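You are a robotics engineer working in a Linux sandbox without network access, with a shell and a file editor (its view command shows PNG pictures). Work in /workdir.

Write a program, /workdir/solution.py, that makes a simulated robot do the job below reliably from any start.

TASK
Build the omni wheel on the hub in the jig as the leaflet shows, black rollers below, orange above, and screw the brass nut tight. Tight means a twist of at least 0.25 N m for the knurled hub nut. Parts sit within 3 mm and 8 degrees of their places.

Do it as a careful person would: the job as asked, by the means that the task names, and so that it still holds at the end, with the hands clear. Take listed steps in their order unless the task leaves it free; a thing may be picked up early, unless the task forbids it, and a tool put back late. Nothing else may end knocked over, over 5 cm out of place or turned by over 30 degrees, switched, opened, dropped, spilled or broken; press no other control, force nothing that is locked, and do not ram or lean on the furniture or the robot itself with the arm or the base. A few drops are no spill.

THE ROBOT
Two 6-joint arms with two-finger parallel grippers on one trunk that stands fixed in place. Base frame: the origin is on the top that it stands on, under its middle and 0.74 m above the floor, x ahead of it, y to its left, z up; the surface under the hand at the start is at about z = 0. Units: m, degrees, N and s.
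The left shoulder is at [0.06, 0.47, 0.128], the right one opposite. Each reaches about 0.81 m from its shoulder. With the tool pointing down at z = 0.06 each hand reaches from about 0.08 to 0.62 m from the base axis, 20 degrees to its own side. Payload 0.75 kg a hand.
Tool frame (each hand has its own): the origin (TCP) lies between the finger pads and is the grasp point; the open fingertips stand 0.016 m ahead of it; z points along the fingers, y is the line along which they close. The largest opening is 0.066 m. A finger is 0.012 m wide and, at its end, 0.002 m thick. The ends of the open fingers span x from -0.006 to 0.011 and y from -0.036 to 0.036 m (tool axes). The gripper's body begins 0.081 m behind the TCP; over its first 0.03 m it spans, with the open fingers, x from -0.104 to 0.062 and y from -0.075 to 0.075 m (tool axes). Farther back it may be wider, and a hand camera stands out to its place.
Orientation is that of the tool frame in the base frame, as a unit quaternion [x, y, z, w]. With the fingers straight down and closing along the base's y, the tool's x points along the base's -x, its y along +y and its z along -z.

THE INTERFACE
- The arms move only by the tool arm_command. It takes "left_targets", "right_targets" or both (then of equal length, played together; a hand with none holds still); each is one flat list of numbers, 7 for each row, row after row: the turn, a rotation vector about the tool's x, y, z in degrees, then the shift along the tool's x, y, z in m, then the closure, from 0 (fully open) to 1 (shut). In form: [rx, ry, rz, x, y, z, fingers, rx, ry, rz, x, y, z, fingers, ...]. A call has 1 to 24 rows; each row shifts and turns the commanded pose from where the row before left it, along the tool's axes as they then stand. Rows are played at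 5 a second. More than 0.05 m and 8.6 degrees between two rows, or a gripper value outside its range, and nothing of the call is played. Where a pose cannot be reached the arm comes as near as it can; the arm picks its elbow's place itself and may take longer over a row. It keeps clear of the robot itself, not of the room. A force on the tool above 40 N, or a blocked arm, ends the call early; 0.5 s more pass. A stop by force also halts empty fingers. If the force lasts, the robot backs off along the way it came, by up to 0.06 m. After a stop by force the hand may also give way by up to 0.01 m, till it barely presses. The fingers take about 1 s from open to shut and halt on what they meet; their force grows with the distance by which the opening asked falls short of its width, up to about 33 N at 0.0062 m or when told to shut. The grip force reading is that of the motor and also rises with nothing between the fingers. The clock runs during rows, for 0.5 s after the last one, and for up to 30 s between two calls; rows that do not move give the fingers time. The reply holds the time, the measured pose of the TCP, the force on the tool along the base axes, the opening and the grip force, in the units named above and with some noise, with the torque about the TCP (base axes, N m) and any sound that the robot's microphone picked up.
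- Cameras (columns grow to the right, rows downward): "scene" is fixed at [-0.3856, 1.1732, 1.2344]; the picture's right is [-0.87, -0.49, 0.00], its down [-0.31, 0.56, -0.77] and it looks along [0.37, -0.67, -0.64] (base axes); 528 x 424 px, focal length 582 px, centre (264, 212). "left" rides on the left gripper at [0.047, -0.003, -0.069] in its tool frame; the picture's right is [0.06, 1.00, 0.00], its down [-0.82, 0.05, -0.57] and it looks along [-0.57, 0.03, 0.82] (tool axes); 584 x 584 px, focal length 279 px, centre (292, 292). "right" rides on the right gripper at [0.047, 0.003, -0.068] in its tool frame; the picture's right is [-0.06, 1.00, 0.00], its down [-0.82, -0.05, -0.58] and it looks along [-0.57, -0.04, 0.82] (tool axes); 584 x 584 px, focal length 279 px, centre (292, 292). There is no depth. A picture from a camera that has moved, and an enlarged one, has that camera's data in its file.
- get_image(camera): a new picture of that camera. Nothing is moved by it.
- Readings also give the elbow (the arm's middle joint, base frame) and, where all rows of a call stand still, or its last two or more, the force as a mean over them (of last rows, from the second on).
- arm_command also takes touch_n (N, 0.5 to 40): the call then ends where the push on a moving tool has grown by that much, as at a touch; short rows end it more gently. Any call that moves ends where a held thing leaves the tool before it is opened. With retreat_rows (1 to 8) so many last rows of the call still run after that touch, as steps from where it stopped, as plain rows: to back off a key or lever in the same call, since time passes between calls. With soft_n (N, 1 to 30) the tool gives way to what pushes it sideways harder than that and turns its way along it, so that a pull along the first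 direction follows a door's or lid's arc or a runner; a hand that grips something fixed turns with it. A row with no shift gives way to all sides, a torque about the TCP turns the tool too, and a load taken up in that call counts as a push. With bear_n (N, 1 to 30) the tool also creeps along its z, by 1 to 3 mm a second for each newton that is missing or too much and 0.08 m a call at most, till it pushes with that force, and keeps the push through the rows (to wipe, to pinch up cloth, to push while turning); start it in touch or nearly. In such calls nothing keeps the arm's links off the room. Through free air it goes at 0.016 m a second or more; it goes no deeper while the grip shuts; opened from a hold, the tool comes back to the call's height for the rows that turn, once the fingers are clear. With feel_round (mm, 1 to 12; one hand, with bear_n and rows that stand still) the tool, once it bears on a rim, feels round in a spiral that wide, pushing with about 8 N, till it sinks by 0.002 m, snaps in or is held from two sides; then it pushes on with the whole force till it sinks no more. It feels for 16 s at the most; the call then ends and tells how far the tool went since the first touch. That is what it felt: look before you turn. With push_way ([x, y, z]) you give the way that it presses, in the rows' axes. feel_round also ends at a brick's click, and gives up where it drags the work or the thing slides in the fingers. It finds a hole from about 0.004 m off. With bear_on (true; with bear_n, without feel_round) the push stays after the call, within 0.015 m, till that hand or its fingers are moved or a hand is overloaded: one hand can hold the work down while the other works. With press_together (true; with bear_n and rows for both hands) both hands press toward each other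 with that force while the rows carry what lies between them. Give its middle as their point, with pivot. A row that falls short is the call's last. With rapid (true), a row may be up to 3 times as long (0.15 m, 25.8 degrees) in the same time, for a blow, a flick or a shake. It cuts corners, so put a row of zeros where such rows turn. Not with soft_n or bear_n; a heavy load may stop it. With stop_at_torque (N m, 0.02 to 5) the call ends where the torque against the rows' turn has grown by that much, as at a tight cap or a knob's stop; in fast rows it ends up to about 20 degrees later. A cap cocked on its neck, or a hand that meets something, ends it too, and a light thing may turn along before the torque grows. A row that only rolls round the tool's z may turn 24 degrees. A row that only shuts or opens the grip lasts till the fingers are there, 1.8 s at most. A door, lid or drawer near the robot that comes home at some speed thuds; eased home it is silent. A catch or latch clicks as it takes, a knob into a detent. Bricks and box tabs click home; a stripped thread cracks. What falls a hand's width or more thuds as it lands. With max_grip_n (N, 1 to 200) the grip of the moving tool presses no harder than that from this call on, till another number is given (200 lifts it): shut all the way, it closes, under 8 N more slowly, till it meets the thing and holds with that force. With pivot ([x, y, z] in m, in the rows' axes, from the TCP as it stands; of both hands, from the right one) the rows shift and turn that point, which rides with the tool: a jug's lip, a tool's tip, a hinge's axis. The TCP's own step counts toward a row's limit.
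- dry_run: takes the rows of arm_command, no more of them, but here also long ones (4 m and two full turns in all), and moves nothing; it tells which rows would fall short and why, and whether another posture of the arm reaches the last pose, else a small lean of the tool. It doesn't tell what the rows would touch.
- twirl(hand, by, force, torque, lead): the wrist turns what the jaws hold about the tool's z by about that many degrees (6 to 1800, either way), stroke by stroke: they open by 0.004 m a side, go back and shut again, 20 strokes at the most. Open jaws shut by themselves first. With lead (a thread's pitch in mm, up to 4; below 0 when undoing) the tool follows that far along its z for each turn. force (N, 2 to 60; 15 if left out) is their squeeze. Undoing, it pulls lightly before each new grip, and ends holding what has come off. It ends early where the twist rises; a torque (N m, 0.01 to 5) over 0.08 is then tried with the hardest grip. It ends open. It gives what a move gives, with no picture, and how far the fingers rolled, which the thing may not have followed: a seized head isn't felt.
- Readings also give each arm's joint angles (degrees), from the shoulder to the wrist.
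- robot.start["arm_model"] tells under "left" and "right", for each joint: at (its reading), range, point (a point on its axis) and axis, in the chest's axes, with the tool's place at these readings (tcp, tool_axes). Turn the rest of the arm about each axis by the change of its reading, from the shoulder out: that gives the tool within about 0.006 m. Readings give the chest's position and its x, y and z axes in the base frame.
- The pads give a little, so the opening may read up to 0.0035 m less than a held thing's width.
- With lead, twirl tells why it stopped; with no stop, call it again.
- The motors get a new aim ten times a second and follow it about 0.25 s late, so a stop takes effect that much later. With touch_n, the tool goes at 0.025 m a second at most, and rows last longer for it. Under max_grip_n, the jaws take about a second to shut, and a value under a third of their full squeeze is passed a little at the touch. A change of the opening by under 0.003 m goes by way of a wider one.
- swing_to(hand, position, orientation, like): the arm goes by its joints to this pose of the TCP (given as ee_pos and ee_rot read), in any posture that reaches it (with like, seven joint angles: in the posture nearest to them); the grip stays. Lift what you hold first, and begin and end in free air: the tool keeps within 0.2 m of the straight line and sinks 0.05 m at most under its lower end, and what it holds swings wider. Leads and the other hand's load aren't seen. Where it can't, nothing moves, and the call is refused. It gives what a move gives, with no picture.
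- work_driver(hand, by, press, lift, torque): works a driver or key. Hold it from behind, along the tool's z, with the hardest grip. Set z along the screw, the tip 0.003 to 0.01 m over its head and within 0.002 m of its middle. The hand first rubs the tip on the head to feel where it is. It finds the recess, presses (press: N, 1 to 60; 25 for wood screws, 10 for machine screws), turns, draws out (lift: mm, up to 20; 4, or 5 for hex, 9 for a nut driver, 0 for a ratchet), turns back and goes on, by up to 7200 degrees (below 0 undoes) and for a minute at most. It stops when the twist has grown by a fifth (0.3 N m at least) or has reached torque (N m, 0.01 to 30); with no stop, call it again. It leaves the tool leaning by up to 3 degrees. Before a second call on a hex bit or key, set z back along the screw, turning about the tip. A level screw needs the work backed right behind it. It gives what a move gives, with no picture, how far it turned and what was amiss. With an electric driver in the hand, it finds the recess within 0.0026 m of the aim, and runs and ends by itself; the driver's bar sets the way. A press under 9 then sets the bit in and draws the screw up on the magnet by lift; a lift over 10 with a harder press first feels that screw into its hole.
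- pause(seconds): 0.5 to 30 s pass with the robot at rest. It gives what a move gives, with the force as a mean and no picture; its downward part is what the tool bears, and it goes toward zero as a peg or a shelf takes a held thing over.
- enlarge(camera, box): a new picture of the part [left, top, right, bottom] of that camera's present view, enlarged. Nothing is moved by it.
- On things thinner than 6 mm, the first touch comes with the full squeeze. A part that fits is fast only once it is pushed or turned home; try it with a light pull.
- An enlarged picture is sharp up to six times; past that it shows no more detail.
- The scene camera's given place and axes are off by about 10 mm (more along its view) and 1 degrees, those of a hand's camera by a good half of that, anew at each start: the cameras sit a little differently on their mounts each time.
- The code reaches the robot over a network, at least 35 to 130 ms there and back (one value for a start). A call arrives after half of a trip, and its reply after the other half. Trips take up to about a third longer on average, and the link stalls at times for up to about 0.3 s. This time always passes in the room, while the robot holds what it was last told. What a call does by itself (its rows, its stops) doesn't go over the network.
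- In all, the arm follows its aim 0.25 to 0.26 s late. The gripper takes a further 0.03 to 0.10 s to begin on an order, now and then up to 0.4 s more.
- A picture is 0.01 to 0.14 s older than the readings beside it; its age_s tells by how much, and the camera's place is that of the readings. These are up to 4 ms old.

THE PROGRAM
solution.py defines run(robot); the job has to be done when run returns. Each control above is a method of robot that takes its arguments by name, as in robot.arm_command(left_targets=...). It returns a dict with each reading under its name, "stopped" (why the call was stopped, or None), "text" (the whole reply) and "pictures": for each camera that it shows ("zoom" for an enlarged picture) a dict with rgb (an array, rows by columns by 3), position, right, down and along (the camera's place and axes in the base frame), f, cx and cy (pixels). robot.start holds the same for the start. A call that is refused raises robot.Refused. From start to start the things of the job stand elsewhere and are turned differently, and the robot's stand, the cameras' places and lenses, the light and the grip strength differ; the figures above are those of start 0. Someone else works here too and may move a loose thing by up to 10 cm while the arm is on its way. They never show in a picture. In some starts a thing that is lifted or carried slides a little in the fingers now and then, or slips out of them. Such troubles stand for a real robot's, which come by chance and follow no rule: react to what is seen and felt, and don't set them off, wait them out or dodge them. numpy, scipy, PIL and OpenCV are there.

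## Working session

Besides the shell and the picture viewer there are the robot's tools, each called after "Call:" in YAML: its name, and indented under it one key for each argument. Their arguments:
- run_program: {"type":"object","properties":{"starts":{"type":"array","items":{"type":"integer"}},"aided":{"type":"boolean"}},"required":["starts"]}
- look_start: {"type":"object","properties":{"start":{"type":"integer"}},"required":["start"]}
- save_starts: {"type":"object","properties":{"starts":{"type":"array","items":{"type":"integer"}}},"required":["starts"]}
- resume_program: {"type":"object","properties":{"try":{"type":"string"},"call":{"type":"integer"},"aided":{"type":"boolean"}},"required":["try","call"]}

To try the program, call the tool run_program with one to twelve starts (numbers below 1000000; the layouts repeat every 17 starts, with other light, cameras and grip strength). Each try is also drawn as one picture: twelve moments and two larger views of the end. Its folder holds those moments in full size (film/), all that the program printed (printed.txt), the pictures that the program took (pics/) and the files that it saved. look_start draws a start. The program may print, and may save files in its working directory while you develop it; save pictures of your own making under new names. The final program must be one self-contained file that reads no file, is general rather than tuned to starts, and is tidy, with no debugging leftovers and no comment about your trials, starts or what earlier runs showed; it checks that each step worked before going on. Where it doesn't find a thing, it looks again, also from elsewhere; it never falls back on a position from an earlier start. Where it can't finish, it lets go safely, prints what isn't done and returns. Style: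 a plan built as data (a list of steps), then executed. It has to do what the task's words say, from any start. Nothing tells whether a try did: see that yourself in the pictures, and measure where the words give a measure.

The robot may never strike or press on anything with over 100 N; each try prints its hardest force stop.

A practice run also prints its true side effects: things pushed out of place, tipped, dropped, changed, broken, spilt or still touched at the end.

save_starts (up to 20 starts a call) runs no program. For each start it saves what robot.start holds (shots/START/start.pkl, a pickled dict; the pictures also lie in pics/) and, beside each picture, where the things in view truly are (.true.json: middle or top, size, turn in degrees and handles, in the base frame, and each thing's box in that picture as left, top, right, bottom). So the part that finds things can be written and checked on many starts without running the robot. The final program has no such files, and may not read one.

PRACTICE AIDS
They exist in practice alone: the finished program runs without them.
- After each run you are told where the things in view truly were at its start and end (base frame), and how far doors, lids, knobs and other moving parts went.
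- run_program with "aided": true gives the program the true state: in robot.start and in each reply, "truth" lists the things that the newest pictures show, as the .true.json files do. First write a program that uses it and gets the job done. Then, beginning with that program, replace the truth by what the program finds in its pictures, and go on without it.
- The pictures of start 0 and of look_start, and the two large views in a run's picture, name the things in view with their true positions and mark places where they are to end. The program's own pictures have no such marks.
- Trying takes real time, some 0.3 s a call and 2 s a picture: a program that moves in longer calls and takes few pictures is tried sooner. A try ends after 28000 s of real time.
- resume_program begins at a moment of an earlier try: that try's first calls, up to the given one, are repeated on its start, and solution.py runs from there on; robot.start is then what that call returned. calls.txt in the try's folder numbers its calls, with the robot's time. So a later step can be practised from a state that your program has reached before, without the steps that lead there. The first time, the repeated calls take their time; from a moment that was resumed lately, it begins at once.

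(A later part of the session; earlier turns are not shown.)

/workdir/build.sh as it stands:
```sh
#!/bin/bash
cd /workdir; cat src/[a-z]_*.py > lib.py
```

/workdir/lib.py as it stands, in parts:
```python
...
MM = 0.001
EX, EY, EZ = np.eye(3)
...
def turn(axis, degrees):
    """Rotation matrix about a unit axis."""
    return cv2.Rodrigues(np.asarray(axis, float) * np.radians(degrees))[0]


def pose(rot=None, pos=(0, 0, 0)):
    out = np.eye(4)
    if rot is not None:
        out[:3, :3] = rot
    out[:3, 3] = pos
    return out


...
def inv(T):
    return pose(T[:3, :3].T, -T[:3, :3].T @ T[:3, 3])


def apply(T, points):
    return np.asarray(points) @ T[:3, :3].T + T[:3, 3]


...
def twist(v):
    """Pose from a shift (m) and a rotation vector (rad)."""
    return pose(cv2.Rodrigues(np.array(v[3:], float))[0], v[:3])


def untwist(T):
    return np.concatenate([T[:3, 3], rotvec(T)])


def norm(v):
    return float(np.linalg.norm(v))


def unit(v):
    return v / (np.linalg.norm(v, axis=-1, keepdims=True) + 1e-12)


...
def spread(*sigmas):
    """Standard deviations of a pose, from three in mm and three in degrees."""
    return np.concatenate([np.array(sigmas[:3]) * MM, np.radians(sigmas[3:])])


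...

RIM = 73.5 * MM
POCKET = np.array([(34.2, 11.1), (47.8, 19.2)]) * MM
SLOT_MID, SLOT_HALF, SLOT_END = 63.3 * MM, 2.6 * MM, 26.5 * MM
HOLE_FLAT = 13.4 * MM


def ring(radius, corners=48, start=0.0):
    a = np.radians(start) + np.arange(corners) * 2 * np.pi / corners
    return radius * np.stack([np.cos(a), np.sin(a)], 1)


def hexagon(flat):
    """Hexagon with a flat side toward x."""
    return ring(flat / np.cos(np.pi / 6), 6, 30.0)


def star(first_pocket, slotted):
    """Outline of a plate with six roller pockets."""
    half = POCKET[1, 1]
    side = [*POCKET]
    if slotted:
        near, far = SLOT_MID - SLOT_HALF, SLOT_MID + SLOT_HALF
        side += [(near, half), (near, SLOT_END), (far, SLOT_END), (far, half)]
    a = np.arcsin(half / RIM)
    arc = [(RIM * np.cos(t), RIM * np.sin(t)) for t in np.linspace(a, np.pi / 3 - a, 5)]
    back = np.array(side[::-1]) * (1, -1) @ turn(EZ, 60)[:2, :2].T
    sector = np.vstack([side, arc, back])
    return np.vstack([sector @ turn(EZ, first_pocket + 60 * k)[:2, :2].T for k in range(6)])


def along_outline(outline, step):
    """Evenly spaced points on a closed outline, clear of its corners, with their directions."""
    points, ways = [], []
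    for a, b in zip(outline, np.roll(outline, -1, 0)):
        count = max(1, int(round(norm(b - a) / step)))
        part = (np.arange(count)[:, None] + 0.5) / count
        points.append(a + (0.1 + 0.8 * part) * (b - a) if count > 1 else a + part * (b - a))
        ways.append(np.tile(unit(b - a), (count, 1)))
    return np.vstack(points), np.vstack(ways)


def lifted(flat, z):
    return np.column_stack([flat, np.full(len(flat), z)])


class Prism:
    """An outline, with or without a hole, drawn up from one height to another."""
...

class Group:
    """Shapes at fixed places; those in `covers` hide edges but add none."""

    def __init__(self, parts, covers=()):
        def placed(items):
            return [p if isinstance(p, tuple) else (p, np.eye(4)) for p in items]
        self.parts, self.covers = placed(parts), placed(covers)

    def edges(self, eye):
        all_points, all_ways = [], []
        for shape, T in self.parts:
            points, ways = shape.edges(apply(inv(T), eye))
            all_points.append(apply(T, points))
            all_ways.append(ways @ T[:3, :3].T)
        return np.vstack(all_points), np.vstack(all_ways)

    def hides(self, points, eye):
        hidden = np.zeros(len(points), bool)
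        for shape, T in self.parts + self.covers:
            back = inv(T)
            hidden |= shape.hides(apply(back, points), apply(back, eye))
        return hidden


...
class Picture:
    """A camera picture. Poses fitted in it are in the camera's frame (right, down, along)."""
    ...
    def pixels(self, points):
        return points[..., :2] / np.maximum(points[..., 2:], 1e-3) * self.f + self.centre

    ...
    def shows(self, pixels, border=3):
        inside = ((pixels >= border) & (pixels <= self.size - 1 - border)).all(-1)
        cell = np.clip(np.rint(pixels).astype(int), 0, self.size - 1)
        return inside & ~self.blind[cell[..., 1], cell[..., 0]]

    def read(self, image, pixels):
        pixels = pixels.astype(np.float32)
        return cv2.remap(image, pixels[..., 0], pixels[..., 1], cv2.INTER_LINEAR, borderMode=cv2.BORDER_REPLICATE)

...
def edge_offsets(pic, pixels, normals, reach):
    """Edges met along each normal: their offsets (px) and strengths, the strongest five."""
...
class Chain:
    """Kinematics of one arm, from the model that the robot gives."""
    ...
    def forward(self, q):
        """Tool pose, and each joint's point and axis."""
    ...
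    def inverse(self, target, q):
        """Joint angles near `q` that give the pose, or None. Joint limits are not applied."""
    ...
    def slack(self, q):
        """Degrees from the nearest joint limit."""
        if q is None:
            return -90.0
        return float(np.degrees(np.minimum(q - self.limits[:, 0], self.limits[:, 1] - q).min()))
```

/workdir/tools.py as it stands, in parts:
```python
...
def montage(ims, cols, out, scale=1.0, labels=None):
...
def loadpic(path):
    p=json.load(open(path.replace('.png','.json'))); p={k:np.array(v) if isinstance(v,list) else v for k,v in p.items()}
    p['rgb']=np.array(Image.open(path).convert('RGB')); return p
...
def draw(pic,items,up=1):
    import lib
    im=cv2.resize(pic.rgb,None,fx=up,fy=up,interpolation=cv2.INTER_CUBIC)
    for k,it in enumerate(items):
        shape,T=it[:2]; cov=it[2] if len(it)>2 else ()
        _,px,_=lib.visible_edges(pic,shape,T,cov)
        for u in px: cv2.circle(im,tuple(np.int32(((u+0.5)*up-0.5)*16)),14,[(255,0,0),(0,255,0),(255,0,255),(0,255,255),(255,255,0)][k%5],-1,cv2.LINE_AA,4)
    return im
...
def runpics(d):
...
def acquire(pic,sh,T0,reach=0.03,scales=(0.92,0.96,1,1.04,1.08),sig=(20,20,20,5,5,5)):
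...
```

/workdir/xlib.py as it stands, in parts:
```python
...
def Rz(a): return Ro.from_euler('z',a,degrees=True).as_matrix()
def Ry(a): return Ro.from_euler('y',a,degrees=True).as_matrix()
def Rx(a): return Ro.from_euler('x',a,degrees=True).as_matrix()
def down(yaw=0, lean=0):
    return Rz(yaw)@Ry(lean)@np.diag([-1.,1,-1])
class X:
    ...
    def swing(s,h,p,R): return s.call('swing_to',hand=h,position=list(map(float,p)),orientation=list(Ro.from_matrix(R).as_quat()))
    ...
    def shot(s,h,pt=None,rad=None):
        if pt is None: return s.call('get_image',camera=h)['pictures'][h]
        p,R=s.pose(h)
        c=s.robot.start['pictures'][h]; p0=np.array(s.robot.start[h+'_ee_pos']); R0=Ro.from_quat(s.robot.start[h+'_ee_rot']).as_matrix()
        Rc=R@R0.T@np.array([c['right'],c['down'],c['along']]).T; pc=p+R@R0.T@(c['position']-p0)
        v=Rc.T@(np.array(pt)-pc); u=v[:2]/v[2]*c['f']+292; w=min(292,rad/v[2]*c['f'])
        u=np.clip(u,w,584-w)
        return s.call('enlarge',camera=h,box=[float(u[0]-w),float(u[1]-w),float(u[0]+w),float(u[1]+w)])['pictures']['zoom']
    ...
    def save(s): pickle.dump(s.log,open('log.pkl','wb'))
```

View /workdir/tmp/m1.png

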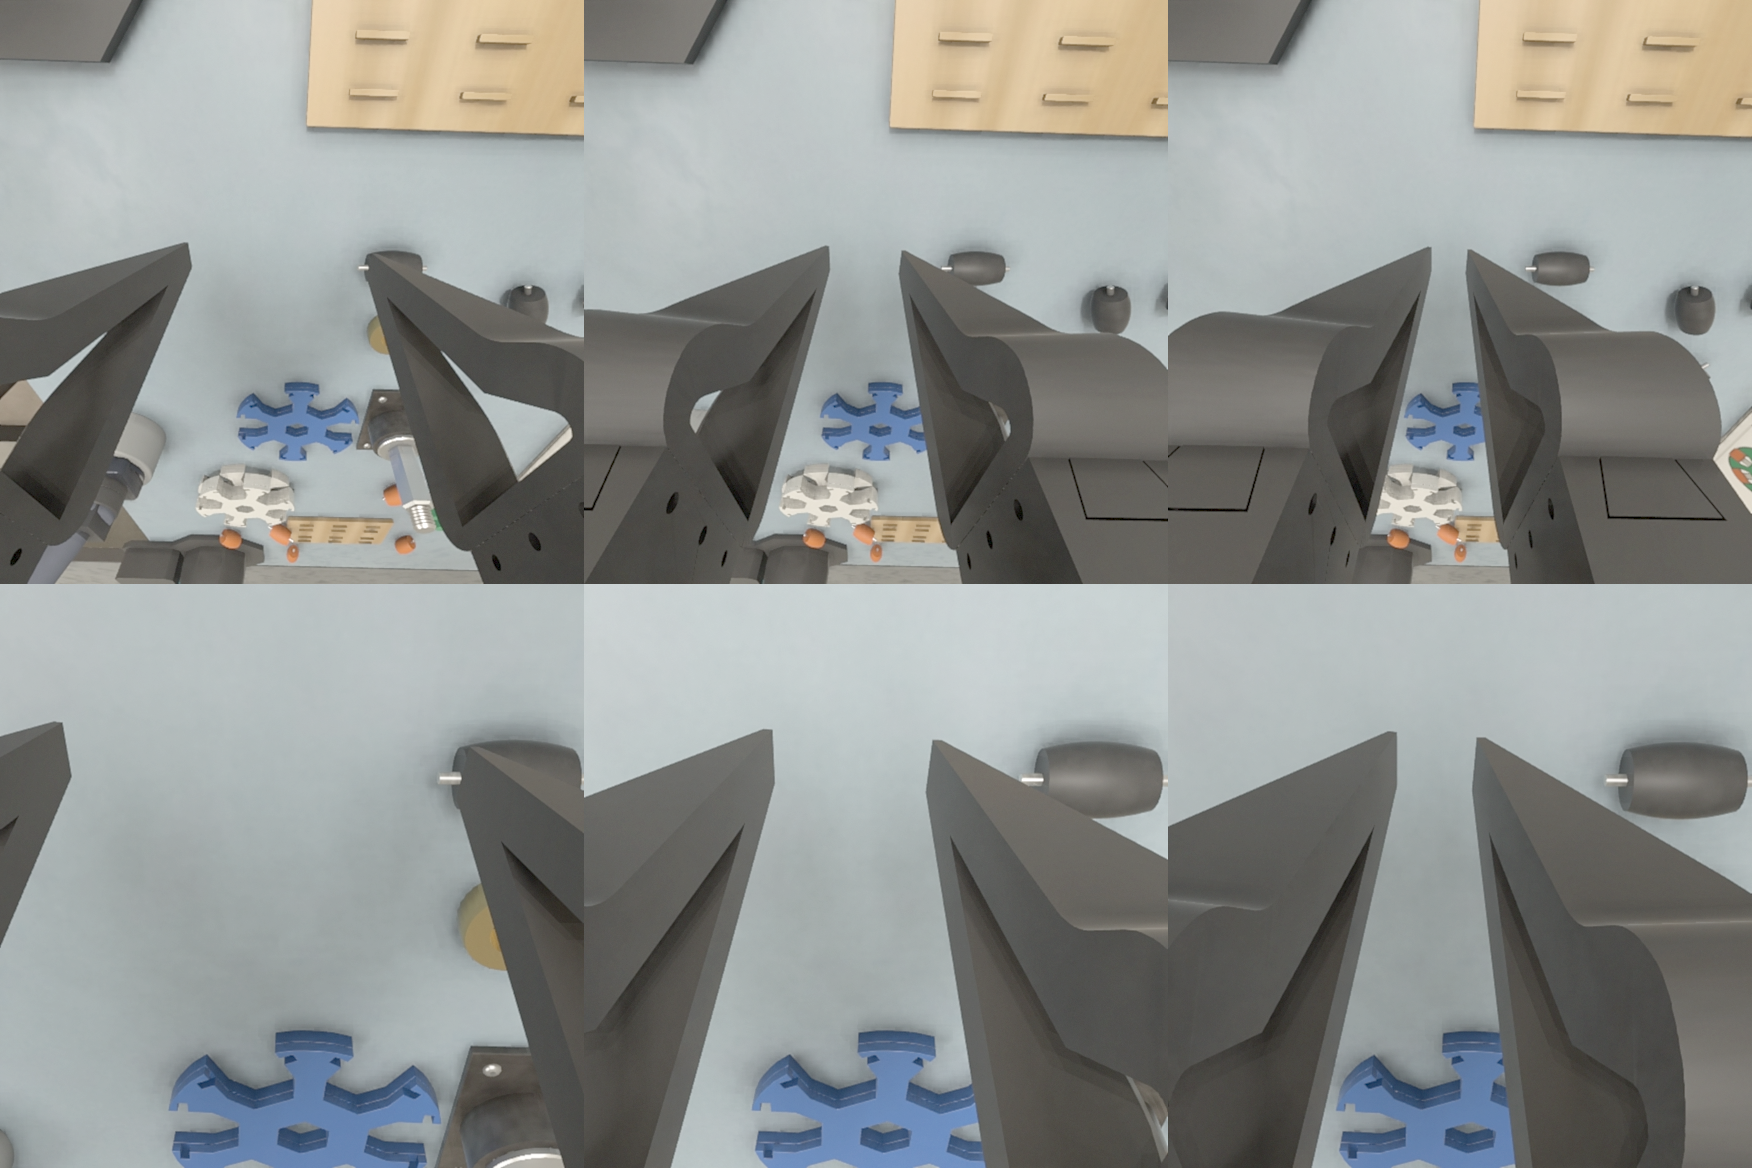

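```bash
cd /workdir; python3 - <<'EOF'
s=open('src/b_shapes.py').read()
s=s[:s.index('RIM = ')]+'''RIM = 73.5 * MM
SLOT_MID, SLOT_HALF, SLOT_END = 63.3 * MM, 2.6 * MM, 26.5 * MM


'''+s[s.index('def ring('):]
s=s.replace('''def star(first_pocket, slotted):
    """Outline of a plate with six roller pockets."""
    half = POCKET[1, 1]
    side = [*POCKET]
''','''def star(first_pocket, pocket, slotted):
    """Outline of a plate with six roller pockets; `pocket` gives two corners of one, in mm."""
    side = [*np.array(pocket) * MM]
    half = side[1][1]
''')
s=s.replace('''class Group:''','''class Lathe:
    """A round body about z, from (height, radius) pairs; `rims` are its sharp circles, likewise."""

    def __init__(self, profile, rims, step=2.0 * MM, bore=0.0):
        self.z, self.r = np.array(profile, float).T
        self.bore = bore
        count = max(2, int(round((self.z[-1] - self.z[0]) / step)))
        self.stations = self.z[0] + (np.arange(count) + 0.5) / count * (self.z[-1] - self.z[0])
        circles = [ring(r, max(8, int(2 * np.pi * r / step))) for _, r in rims]
        self.points = np.vstack([lifted(c, z) for c, (z, _) in zip(circles, rims)] + [np.zeros((0, 3))])
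        self.ways = unit(np.cross(EZ, self.points))

    def radius(self, z):
        return np.interp(z, self.z, self.r, left=0.0, right=0.0)

    def edges(self, eye):
        z, tiny = self.stations, 0.2 * MM
        r = self.radius(z)
        slope = (self.radius(z + tiny) - self.radius(z - tiny)) / (2 * tiny)
        cosine = (r + slope * (eye[2] - z)) / max(norm(eye[:2]), 1e-9)
        z, r, slope, cosine = (v[np.abs(cosine) < 0.98] for v in (z, r, slope, cosine))
        points, ways = [self.points], [self.ways]
        for side in (1, -1):
            a = np.arctan2(eye[1], eye[0]) + side * np.arccos(cosine)
            points.append(np.column_stack([r * np.cos(a), r * np.sin(a), z]))
            ways.append(unit(np.column_stack([slope * np.cos(a), slope * np.sin(a), np.ones(len(a))])))
        return np.vstack(points), np.vstack(ways)

    def hides(self, points, eye):
        way = unit(eye - points)
        size = np.hypot(self.r.max(), (self.z[-1] - self.z[0]) / 2)
        nearest = np.einsum("ij,ij->i", EZ * (self.z[0] + self.z[-1]) / 2 - points, way)
        first = np.maximum(nearest - size, 0.0)
        last = np.maximum(nearest + size, first)
        length = first[:, None] + (last - first)[:, None] * np.linspace(0.0, 1.0, 28) ** 1.3
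        probe = points[:, None] + (length[..., None] + 0.4 * MM) * way[:, None]
        away = np.hypot(probe[..., 0], probe[..., 1])
        return ((away < self.radius(probe[..., 2]) - 0.08 * MM) & (away >= self.bore)).any(1)


class Wire:
    """Straight edges that hide nothing."""

    def __init__(self, lines, step=1.5 * MM):
        points, ways = [], []
        for a, b in np.array(lines, float):
            count = max(1, int(round(norm(b - a) / step)))
            points.append(a + (np.arange(count)[:, None] + 1.0) / (count + 1) * (b - a))
            ways.append(np.tile(unit(b - a), (count, 1)))
        self.points, self.ways = np.vstack(points), np.vstack(ways)

    def edges(self, eye):
        return self.points, self.ways

    def hides(self, points, eye):
        return np.zeros(len(points), bool)


class Group:''')
open('src/b_shapes.py','w').write(s)
EOF
./build.sh
cat > shapefit.py <<'EOF'
from tools import *; from lib import *
import lib
def shapefit(make,x0,views,sig,widths=(3,2,1.2,0.8,0.5,0.35,0.3,0.3),xsig=5.0,groups=None):
    """views: list of [pic,T,arg]; make(x,arg)->shape; x in mm; groups: pose index per view"""
    x=np.array(x0,float); groups=list(range(len(views))) if groups is None else groups
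    n=len(x); m=max(groups)+1; D=[np.eye(4) for _ in range(m)]
    for w in widths:
        H=np.zeros((n+6*m,n+6*m)); g=np.zeros(n+6*m); sc=[]; cache={}
        for (pic,T0,arg),k in zip(views,groups):
            T=T0@D[k]
            if arg not in cache: cache[arg]=[make(x,arg)]+[make(x+1e-4*e,arg) for e in np.eye(n)]
            sh=cache[arg][0]; eye=inv(T)[:3,3]
            P,W=sh.edges(eye); seen=apply(T,P); px=pic.pixels(seen)
            keep=pic.shows(px)&(seen[:,2]>0.02)&~sh.hides(P,eye)
            if keep.sum()<5: continue
            run=unit(pic.pixels(apply(T,P+1e-4*W))-px)[keep]; N=np.column_stack([-run[:,1],run[:,0]]); px=px[keep]
            width=max(0.9,w*MM*pic.f/np.median(seen[keep,2]))
            off,st=edge_offsets(pic,px,N,2.5*width); like=st*np.exp(-0.5*(off/width)**2); miss=np.take_along_axis(off,like.argmax(1)[:,None],1)[:,0]; wt=like.max(1); sc.append(wt.mean())
            J=np.zeros((len(px),n+6*m))
            for i in range(n):
                P2=cache[arg][i+1].edges(eye)[0]
                if len(P2)==len(P): J[:,i]=((pic.pixels(apply(T,P2))[keep]-px)*N).sum(1)/1e-4
            for i in range(6):
                J[:,n+6*k+i]=((pic.pixels(apply(T@twist(np.eye(6)[i]*1e-6),P))[keep]-px)*N).sum(1)/1e-6
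            H+=(J.T*wt)@J/(4*width**2); g+=J.T@(wt*miss)/(4*width**2)
        pr=np.concatenate([np.ones(n)/np.array(xsig)**2]+[1/sig**2]*m); e=np.concatenate([np.array(x0)-x]+[-untwist(d) for d in D])
        d=np.linalg.solve(H+np.diag(pr),g+pr*e); x+=d[:n]
        for k in range(m): D[k]=D[k]@twist(d[n+6*k:n+6*k+6])
    print('x',x,'\n +-',np.sqrt(np.diag(np.linalg.inv(H+np.diag(pr))))[:n],'score',np.round(np.mean(sc),3))
    return x,[v[1]@D[k] for v,k in zip(views,groups)],D
EOF
cat > t7.py <<'EOF'
from shapefit import *
def pl(x,kind):
    hole=hexagon(x[4]*MM); pk=[x[0:2],x[2:4]]
    if kind=='b':
        lib.SLOT_MID,lib.SLOT_HALF,lib.SLOT_END=x[5:8]*MM
        return Prism(star(0,pk,True),x[8]*MM,12*MM,hole,foot=True)
    if kind=='g': return Prism(star(30,pk,False),x[5]*MM,12*MM,hole,foot=True)
    lib.SLOT_MID,lib.SLOT_HALF,lib.SLOT_END=x[5:8]*MM
    return Group([Prism(star(30,pk,True),x[8]*MM,30*MM,hole),Prism(star(0,[x[9:11],x[11:13]],False),0,x[8]*MM)])
def views(ns,c,yaw,x,kind):
    out=[]
    for n in ns:
        pic=Picture(loadpic(f'runs/005_start0/pics/{n:03d}_zoom.png')); out.append([pic,acquire(pic,pl(np.array(x),kind),inv(pic.stated)@pose(turn(EZ,yaw),c)).T,kind])
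    return out
S=spread(20,20,20,5,5,5); w=(1,0.8,0.5,0.35,0.3,0.3)
x=[34.2,11.1,47.8,19.2,13.4,63.3,2.6,26.5,0]
V=views([4,8],[0.216,0.035,0],178,x,'b')
W=pose(turn(EZ,178),[0.216,0.0345,0])
for o in pickle.load(open('tmp/kin0.pkl','rb'))[:10]: V.append([Picture(loadpic(o[5])),inv(o[1])@W,'b'])
shapefit(pl,x,V,S,w)
x=[34.2,11.9,47.8,20,13.4,0]; shapefit(pl,x,views([35,38],[0.503,-0.209,0],76,x,'g'),S,w)
x=[34.2,11.1,47.8,19.2,13.4,63.3,2.6,26.5,12,34.2,11.9,47.8,20]; shapefit(pl,x,views([28,31],[0.145,-0.148,0],-167,x,'m'),S,w)
# fingers
def fing(x,op):
    xt,yt,zt,xb,yb,xf,xt2,gap,yf=x*MM; L=[]
    for s in (1,-1):
        y=op/2+gap
        L+=[[(xt,s*(y+yt),zt),(xb,s*(y+yb),-0.012)],[(xt,s*y,zt),(xt,s*(y+yt),zt)],[(xt,s*y,zt),(-xt2,s*y,zt)],[(-xt2,s*y,zt),(-xf,s*(y+yf),-0.03)]]
    return Wire(L)
def rd(r,h='left'): return pose(Rotation.from_quat(r[h+'_ee_rot']).as_matrix(),r[h+'_ee_pos'])
V=[];G=[]
for k,(st,tw) in enumerate([(0,[4.5,-1.1,-8.6,0.17,-0.27,0.78]),(17,[6.09,5.27,-3.37,-0.58,-0.6,0.54])]):
    L=runpics(f'runs/006_start{st}'); Ms=[untwist(inv(rd(r))@Picture(loadpic(f)).stated) for f,r,_,_ in L[:26]]
    M=twist(np.mean(Ms,0)); print('stated mount',M[:3,3]*1000,M[:3,:3].T.round(4).tolist()); M=M@twist(spread(*tw)); print('kin mount',M[:3,3]*1000)
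    for f,r,_,_ in L[63:71]:
        V.append([Picture(loadpic(f)),inv(M),r['left_opening']]); G.append(k)
x,Ts,D=shapefit(fing,[6,2,16,14,14,14,6,0,0],V,spread(1,1,1,.2,.2,2),groups=G,widths=(4,3,3,2,2,1.2,0.8,0.5,0.35,0.3,0.3,0.2),xsig=[5,2,5,5,5,5,5,1,0.3])
for d in D: print(untwist(d)*[1000,1000,1000,57.3,57.3,57.3])
montage([draw(V[k][0],[(fing(x,V[k][2]),Ts[k])]) for k in (1,5,9)],3,'tmp/m1.png')
EOF
python3 t7.py
```

```text
x [34.03 11.03 48.12 19.05 13.33 63.11  2.52 26.23  0.9 ] 
 +- [0.03 0.06 0.11 0.02 0.03 0.03 0.02 0.04 0.07] score 0.845
x [34.   11.01 48.15 20.08 13.31  0.64] 
 +- [0.06 0.14 0.22 0.04 0.07 0.1 ] score 0.865
x [34.07 10.88 48.18 19.02 13.26 63.07  2.48 26.16 11.97 34.46 11.22 48.36 20.14] 
 +- [0.06 0.14 0.25 0.05 0.07 0.06 0.05 0.1  0.1  0.41 0.31 0.26 0.05] score 0.903
stated mount [ 47.11  -2.87 -69.23] [[0.0598, 0.9982, -0.0003], [-0.8167, 0.0487, -0.575], [-0.5739, 0.0346, 0.8182]]
kin mount [ 53.22   1.27 -75.63]
stated mount [ 47.07  -2.93 -69.  ] [[0.0594, 0.9982, 0.0], [-0.8167, 0.0486, -0.575], [-0.574, 0.0341, 0.8181]]
kin mount [ 45.06   3.29 -74.79]
x [ 8.18  1.19 15.32 14.02 12.46 14.95  2.06  0.29  3.25] 
 +- [0.7  0.27 0.75 0.73 0.62 0.76 0.7  0.06 0.15] score 0.804
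[ 0.24 -0.16  0.88  0.04 -0.03  1.15]
[-0.04 -0.17  1.44  0.21  0.07  1.03]
```

View /workdir/tmp/m1.png

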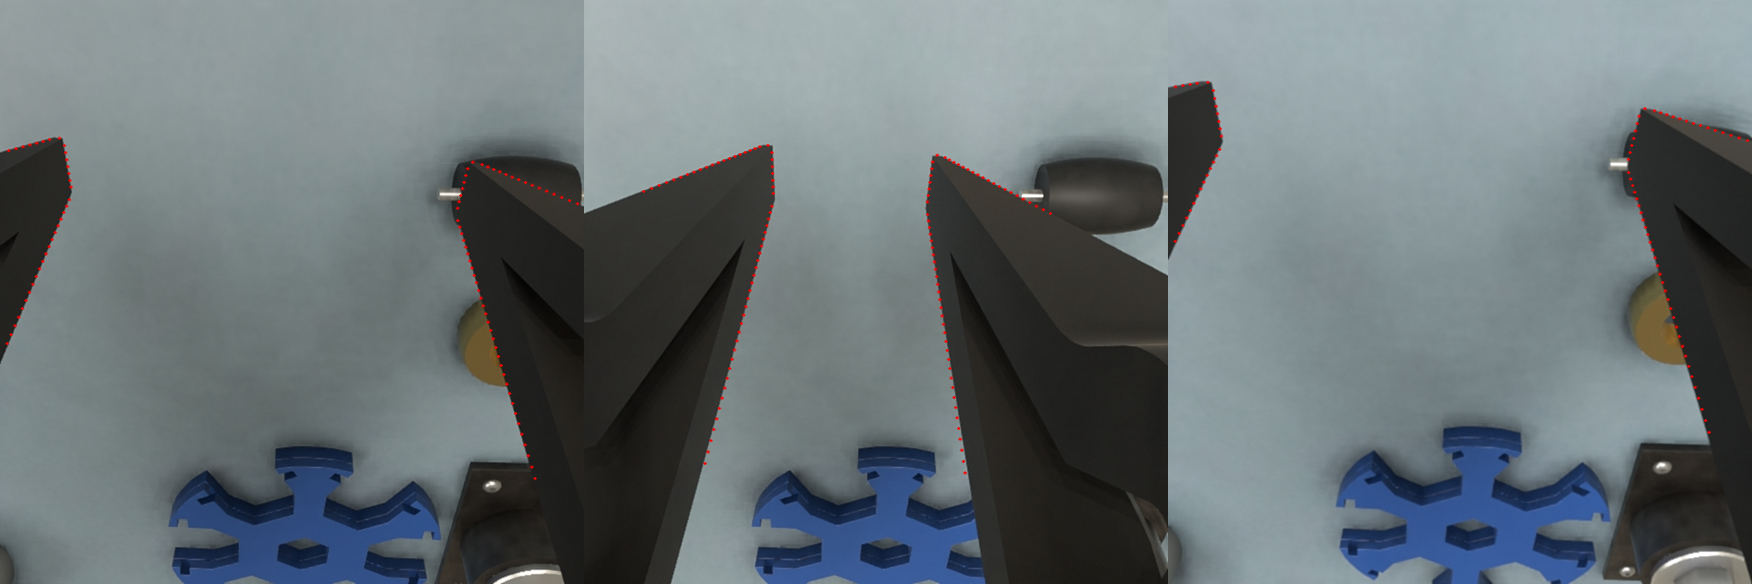

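```bash
cd /workdir; python3 - <<'EOF'
s=open('t7.py').read()
s=s[:s.index('def pl(')]+s[s.index('# fingers'):]
s=s.replace('[6,2,16,14,14,14,6,0,0]','[8.2,1.2,15.5,14,12.5,15,2,0.3,5]').replace('xsig=[5,2,5,5,5,5,5,1,0.3]','xsig=[5,2,0.3,5,5,5,5,1,5]').replace("print('stated mount',M[:3,3]*1000,M[:3,:3].T.round(4).tolist()); ","").replace('widths=(4,3,3,2,2,','widths=(2,2,')
s=s.replace("montage([draw(V[k][0],[(fing(x,V[k][2]),Ts[k])]) for k in (1,5,9)],3,'tmp/m1.png')","ims=[draw(V[k][0],[(fing(x,V[k][2]),Ts[k])]) for k in (5,)]")
s+='''
# roller
def rol(x,_):
    R,Re,L,pr,pl=x*MM; s=np.linspace(-1,1,13)
    return Group([Lathe(np.column_stack([s*L,R-(R-Re)*s**2]),[(L,Re),(-L,Re)],1.5*MM),Lathe([(L,pr),(pl,pr)],[(pl,pr)],1.0*MM),Lathe([(-pl,pr),(-L,pr)],[(-pl,pr)],1.0*MM)])
pic=Picture(loadpic('runs/005_start0/pics/023_zoom.png')); x=np.array([12.5,9.5,17.5,1.75,25])
T=acquire(pic,rol(x,0),inv(pic.stated)@pose(turn(EZ,1)@turn(EY,90),[0.278,0.254,0.0125]),0.015,sig=(20,20,20,5,5,0.1)).T
x,Ts,D=shapefit(rol,x,[[pic,T,0]],spread(20,20,20,5,5,0.1),widths=(1,0.5,0.3,0.2,0.1,0.1),xsig=[2,2,2,1,0.01]); ims.append(draw(pic,[(rol(x,0),Ts[0])]))
def nut(x,_):
    R,Rt,Ri,h=x*MM
    return Lathe([(0,R),(h-1*MM,R),(h,Rt)],[(0,R),(h,Rt),(h,Ri)],1.5*MM,bore=Ri)
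V=[]; x=np.array([20.7,20,10.5,14])
for n in (16,19):
    pic=Picture(loadpic(f'runs/005_start0/pics/{n:03d}_zoom.png')); V.append([pic,acquire(pic,nut(x,0),inv(pic.stated)@pose(None,[0.294,0.186,0]),0.02,sig=(20,20,20,3,3,0.1)).T,0])
x,Ts,D=shapefit(nut,x,V,spread(20,20,20,2,2,0.1),widths=(1,0.5,0.3,0.2,0.2,0.2),xsig=[0.1,2,2,0.3]); ims.append(draw(V[1][0],[(nut(x,0),Ts[1])]))
def jig(x,_):
    a,b,h,rs,zs,rf,zf,fl,zh,ft,rst,zt,rt,ch=x*MM
    return Group([Prism(np.array([(a,b),(-a,b),(-a,-b),(a,-b)]),0,h),Lathe([(h,rs),(zs,rs)],[(zs,rs)],3*MM),Lathe([(zs,rf),(zf,rf)],[(zf,rf)]),
      Prism(hexagon(fl),zf,zh-ch),Prism(hexagon(ft),zh-ch,zh),Lathe([(zh,rst),(zt-1.5*MM,rst),(zt,rt)],[(zt,rt)],1.5*MM)])
x=np.array([35,57,5,29,30,23,34,12.9,86,11,9.5,104,8.5,2])
K=pickle.load(open('tmp/kin0.pkl','rb')); V=[]
for o in K[:26]:
    pic=Picture(loadpic(o[5])); T=inv(o[1])@pose(turn(EZ,0),[0.335,0.04,0]); u=pic.pixels(apply(T,[0,0,0.06]))
    if (u>0).all() and (u<584).all(): V.append([pic,T,0])
print(len(V)); pickle.dump([(v[0].rgb,v[1]) for v in V],open('tmp/jv.pkl','wb'))
ims+=[draw(v[0],[(jig(x,0),v[1])]) for v in V[:3]]
montage(ims,3,'tmp/m1.png')
'''
open('t8.py','w').write(s)
EOF
python3 t8.py
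```

```text
kin mount [ 53.22   1.27 -75.63]
kin mount [ 45.06   3.29 -74.79]
x [ 8.79  1.42 15.47 14.31 13.59 17.6   1.19 -0.04  4.6 ] 
 +- [0.69 0.27 0.28 0.72 0.6  0.75 0.7  0.05 0.13] score 0.913
[ 0.14 -0.13 -0.43  0.11  0.01  1.2 ]
[-0.17 -0.16  0.13  0.15  0.    1.  ]
x [12.79 10.27 18.09  1.84 25.  ] 
 +- [0.07 0.08 0.08 0.07 0.01] score 0.744
x [20.7  20.1  10.42 13.96] 
 +- [0.1  0.15 0.09 0.19] score 0.837
12
```

View /workdir/tmp/m1.png

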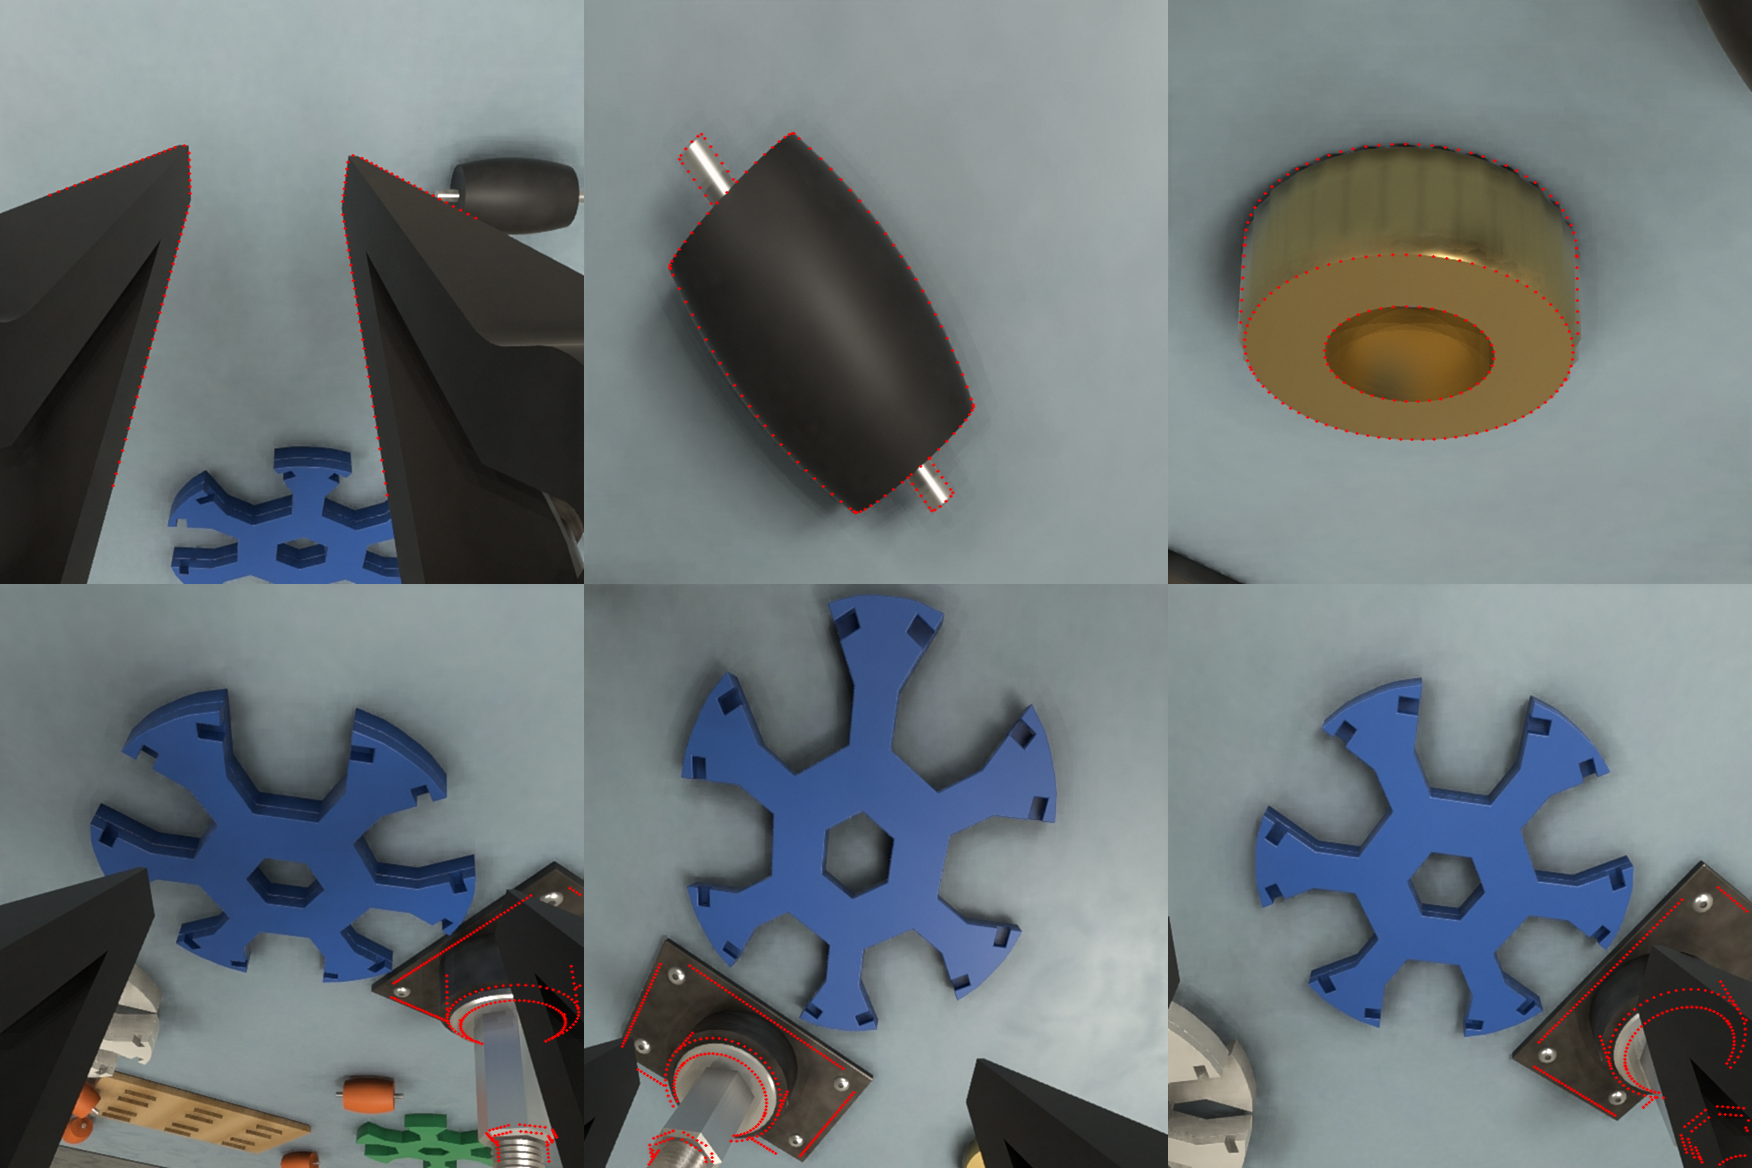

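```bash
cd /workdir; python3 - <<'EOF'
s=open('src/b_shapes.py').read()
s=s.replace('''        part = (np.arange(count)[:, None] + 0.5) / count
        points.append(a + (0.1 + 0.8 * part) * (b - a) if count > 1 else a + part * (b - a))
''','''        points.append(a + (np.arange(count)[:, None] + 0.75) / (count + 0.5) * (b - a))
''').replace('63.3 * MM, 2.6 * MM, 26.5 * MM','63.05 * MM, 2.5 * MM, 26.2 * MM')
open('src/b_shapes.py','w').write(s)
EOF
./build.sh
cat > exp.py <<'EOF'
def run(robot):
    x=X(robot); rng=np.random.default_rng(2)
    ch=Chain(robot.start['arm_model']['left'],pose(None,robot.start['chest position']))
    x.swing('right',[0.25,-0.45,0.25],down(0))
    B=np.array([0.216,0.035,0.012]); H=np.array([0.333,0.04,0.05])
    n=0
    while n<9:
        yaw=rng.uniform(-200,80); R=Rz(-60)@Ry(-rng.uniform(0,40))@Rz(yaw+60)@Rx(rng.uniform(-5,5))@np.diag([-1.,1,-1])
        d=R@unit(np.array([-np.sin(np.radians(rng.uniform(3,12))),rng.uniform(-.1,.1),0.95]))
        p=H-rng.uniform(0.2,0.28)*d-R@np.array([0.047,0,-0.069])
        if p[2]<0.15 or p[0]<0.14 or p[0]>0.38: continue
        q=ch.inverse(pose(R,p),np.radians([60,10,80,0,90,60+yaw]))
        if ch.slack(q)<5 or q[2]<0.5: continue
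        try: x.swing('left',p,R)
        except robot.Refused: continue
        x.shot('left'); x.shot('left',H,0.08); n+=1
    x.swing('left',[0.25,0.3,0.25],down(-90,-50))
    x.swing('right',[0.25,-0.05,0.12],down(0)); x.shot('left',[0.25,-0.05,0.22],0.17)
    x.swing('right',[0.25,-0.05,0.12],down(90)); x.shot('left',[0.25,-0.05,0.22],0.17)
    x.save()
EOF
cat lib.py xlib.py exp.py > solution.py
```

```text
(no output)
```

Call:
run_program:
  starts: [0]

```text
start 0: the program ran to its end; ended at 30 s after 33 calls; force stops 0; side effects: none; picture: runs/007_start0/film.png
truly, at the start (base frame, m): slotted plate middle [0.216, 0.035, 0.006], turned 178.0 degrees; middle plate middle [0.145, -0.148, 0.015], turned -167.0 degrees; cover plate middle [0.503, -0.209, 0.006], turned 76.0 degrees; wheel roller middle [0.395, 0.22, 0.013], turned -65.0 degrees; wheel roller middle [0.278, 0.254, 0.013], turned -179.0 degrees; wheel roller middle [0.536, 0.38, 0.013], turned 121.0 degrees; wheel roller middle [0.451, 0.239, 0.013], turned -84.0 degrees; wheel roller middle [0.463, 0.391, 0.013], turned -61.0 degrees; wheel roller middle [0.424, 0.139, 0.013], turned -125.0 degrees; wheel roller middle [0.224, -0.432, 0.013], turned 86.0 degrees; wheel roller middle [0.458, -0.048, 0.013], turned -33.0 degrees; wheel roller middle [0.373, -0.13, 0.013], turned -138.0 degrees; wheel roller middle [0.198, -0.298, 0.016], turned 170.0 degrees; wheel roller middle [0.442, -0.356, 0.013], turned 62.0 degrees; wheel roller middle [0.102, -0.344, 0.013], turned -47.0 degrees; knurled hub nut middle [0.294, 0.186, 0.007], turned -85.0 degrees
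truly, at the end (base frame, m): slotted plate middle [0.216, 0.035, 0.006], turned 178.0 degrees; middle plate middle [0.145, -0.148, 0.015], turned -167.0 degrees; cover plate middle [0.503, -0.209, 0.006], turned 76.0 degrees; wheel roller middle [0.395, 0.22, 0.013], turned -65.0 degrees; wheel roller middle [0.278, 0.254, 0.013], turned -179.0 degrees; wheel roller middle [0.536, 0.38, 0.013], turned 121.0 degrees; wheel roller middle [0.451, 0.239, 0.013], turned -84.0 degrees; wheel roller middle [0.463, 0.391, 0.013], turned -61.0 degrees; wheel roller middle [0.424, 0.139, 0.013], turned -125.0 degrees; wheel roller middle [0.224, -0.432, 0.013], turned 86.0 degrees; wheel roller middle [0.458, -0.048, 0.013], turned -33.0 degrees; wheel roller middle [0.373, -0.13, 0.013], turned -138.0 degrees; wheel roller middle [0.198, -0.298, 0.016], turned 170.0 degrees; wheel roller middle [0.442, -0.356, 0.013], turned 62.0 degrees; wheel roller middle [0.102, -0.344, 0.013], turned -47.0 degrees; knurled hub nut middle [0.294, 0.186, 0.007], turned -85.0 degrees
```

```bash
cd /workdir; cat > t9.py <<'EOF'
from shapefit import *
from scipy.spatial.transform import Rotation
s=pickle.load(open('shots/0/start.pkl','rb'))
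c=Chain(s['arm_model']['left'],pose(None,s['chest position']))
def rd(r,h='left'): return pose(Rotation.from_quat(r[h+'_ee_rot']).as_matrix(),r[h+'_ee_pos'])
TW=twist(spread(4.56,-1.04,-8.63,0.17,-0.27,0.78)); B=np.radians([-0.13,0.3,-0.73,-0.01,0.84,-0.68])
def truecam(pic,r):
    q=c.inverse(rd(r),np.radians(np.array(r['left_joint angles'])[c.used]))
    return c.forward(q+B)[0]@inv(c.forward(q)[0])@pic.stated@TW
def jig(x,_):
    a,b,h,rs,zs,rf,zf,fl,zh,ft,rst,zt,rt,ch=x*MM
    return Group([Prism(np.array([(a,b),(-a,b),(-a,-b),(a,-b)]),0,h),Lathe([(h,rs),(zs,rs)],[(zs,rs)],3*MM),Lathe([(zs,rf),(zf,rf)],[(zf,rf)]),
      Prism(hexagon(fl),zf,zh-ch),Prism(hexagon(ft),zh-ch,zh),Lathe([(zh,rst),(zt-1.5*MM,rst),(zt,rt)],[(zt,rt)],1.5*MM),Wire([[(*p,zf),(*p,zh-ch)] for p in hexagon(fl)],4*MM)])
x=np.array([38,58,5,30,28,24,32,12.9,88,11,9.5,106,8.5,2])
L=runpics('runs/007_start0'); V=[]
J=pose(None,[0.334,0.04,0])
for f,r,n,a in L[1:18:2]:
    pic=Picture(loadpic(f)); V.append([pic,inv(truecam(pic,r))@J,0])
x,Ts,D=shapefit(jig,x,V,spread(3,3,0.3,.1,.1,2),groups=[0]*9,widths=(3,3,2,2,1.5,1.2,1,0.8))
print(untwist(D[0])*1000)
V=[[v[0],T,0] for v,T in zip(V,Ts)]
x,Ts,D=shapefit(jig,x,V,spread(.5,.5,0.5,.2,.2,.2),widths=(0.8,0.5,0.35,0.3,0.3))
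ims=[draw(v[0],[(jig(x,0),T)]) for v,T in list(zip(V,Ts))[:4]]
for f,r,n,a in L[18:]:
    pic=Picture(loadpic(f)); T=inv(truecam(pic,r))@rd(r,'right'); im=(255*(pic.rgb/255.)**0.6).astype(np.uint8)
    ax=0 if len(ims)==4 else 1
    for u in np.arange(-0.1,0.11,0.05):
        for z in np.arange(-0.2,0.01,0.05):
            p=np.zeros(3); p[ax]=u; p[2]=z; cv2.circle(im,tuple(np.int32(pic.pixels(apply(T,p)))),3,(255,0,0) if u<-0.01 else (255,255,0),-1)
    ims.append(im)
montage(ims,3,'tmp/m1.png')
EOF
python3 t9.py
```

```text
x [ 34.64  59.59   5.34  29.82  29.06  25.17  34.25  12.7   90.28  10.83  10.32 104.74   8.48   2.64] 
 +- [0.07 0.09 0.39 0.09 0.46 0.07 0.4  0.09 0.52 0.17 0.12 0.38 0.11 0.57] score 0.694
[-3.31 -0.08  0.02  0.89  2.07  1.23]
x [ 34.64  59.51   5.45  30.02  30.19  25.18  34.27  12.51  90.73  10.7   10.28 104.64   8.15   3.54] 
 +- [0.06 0.09 0.41 0.06 0.4  0.05 0.39 0.05 0.38 0.09 0.06 0.33 0.05 0.29] score 0.594
```

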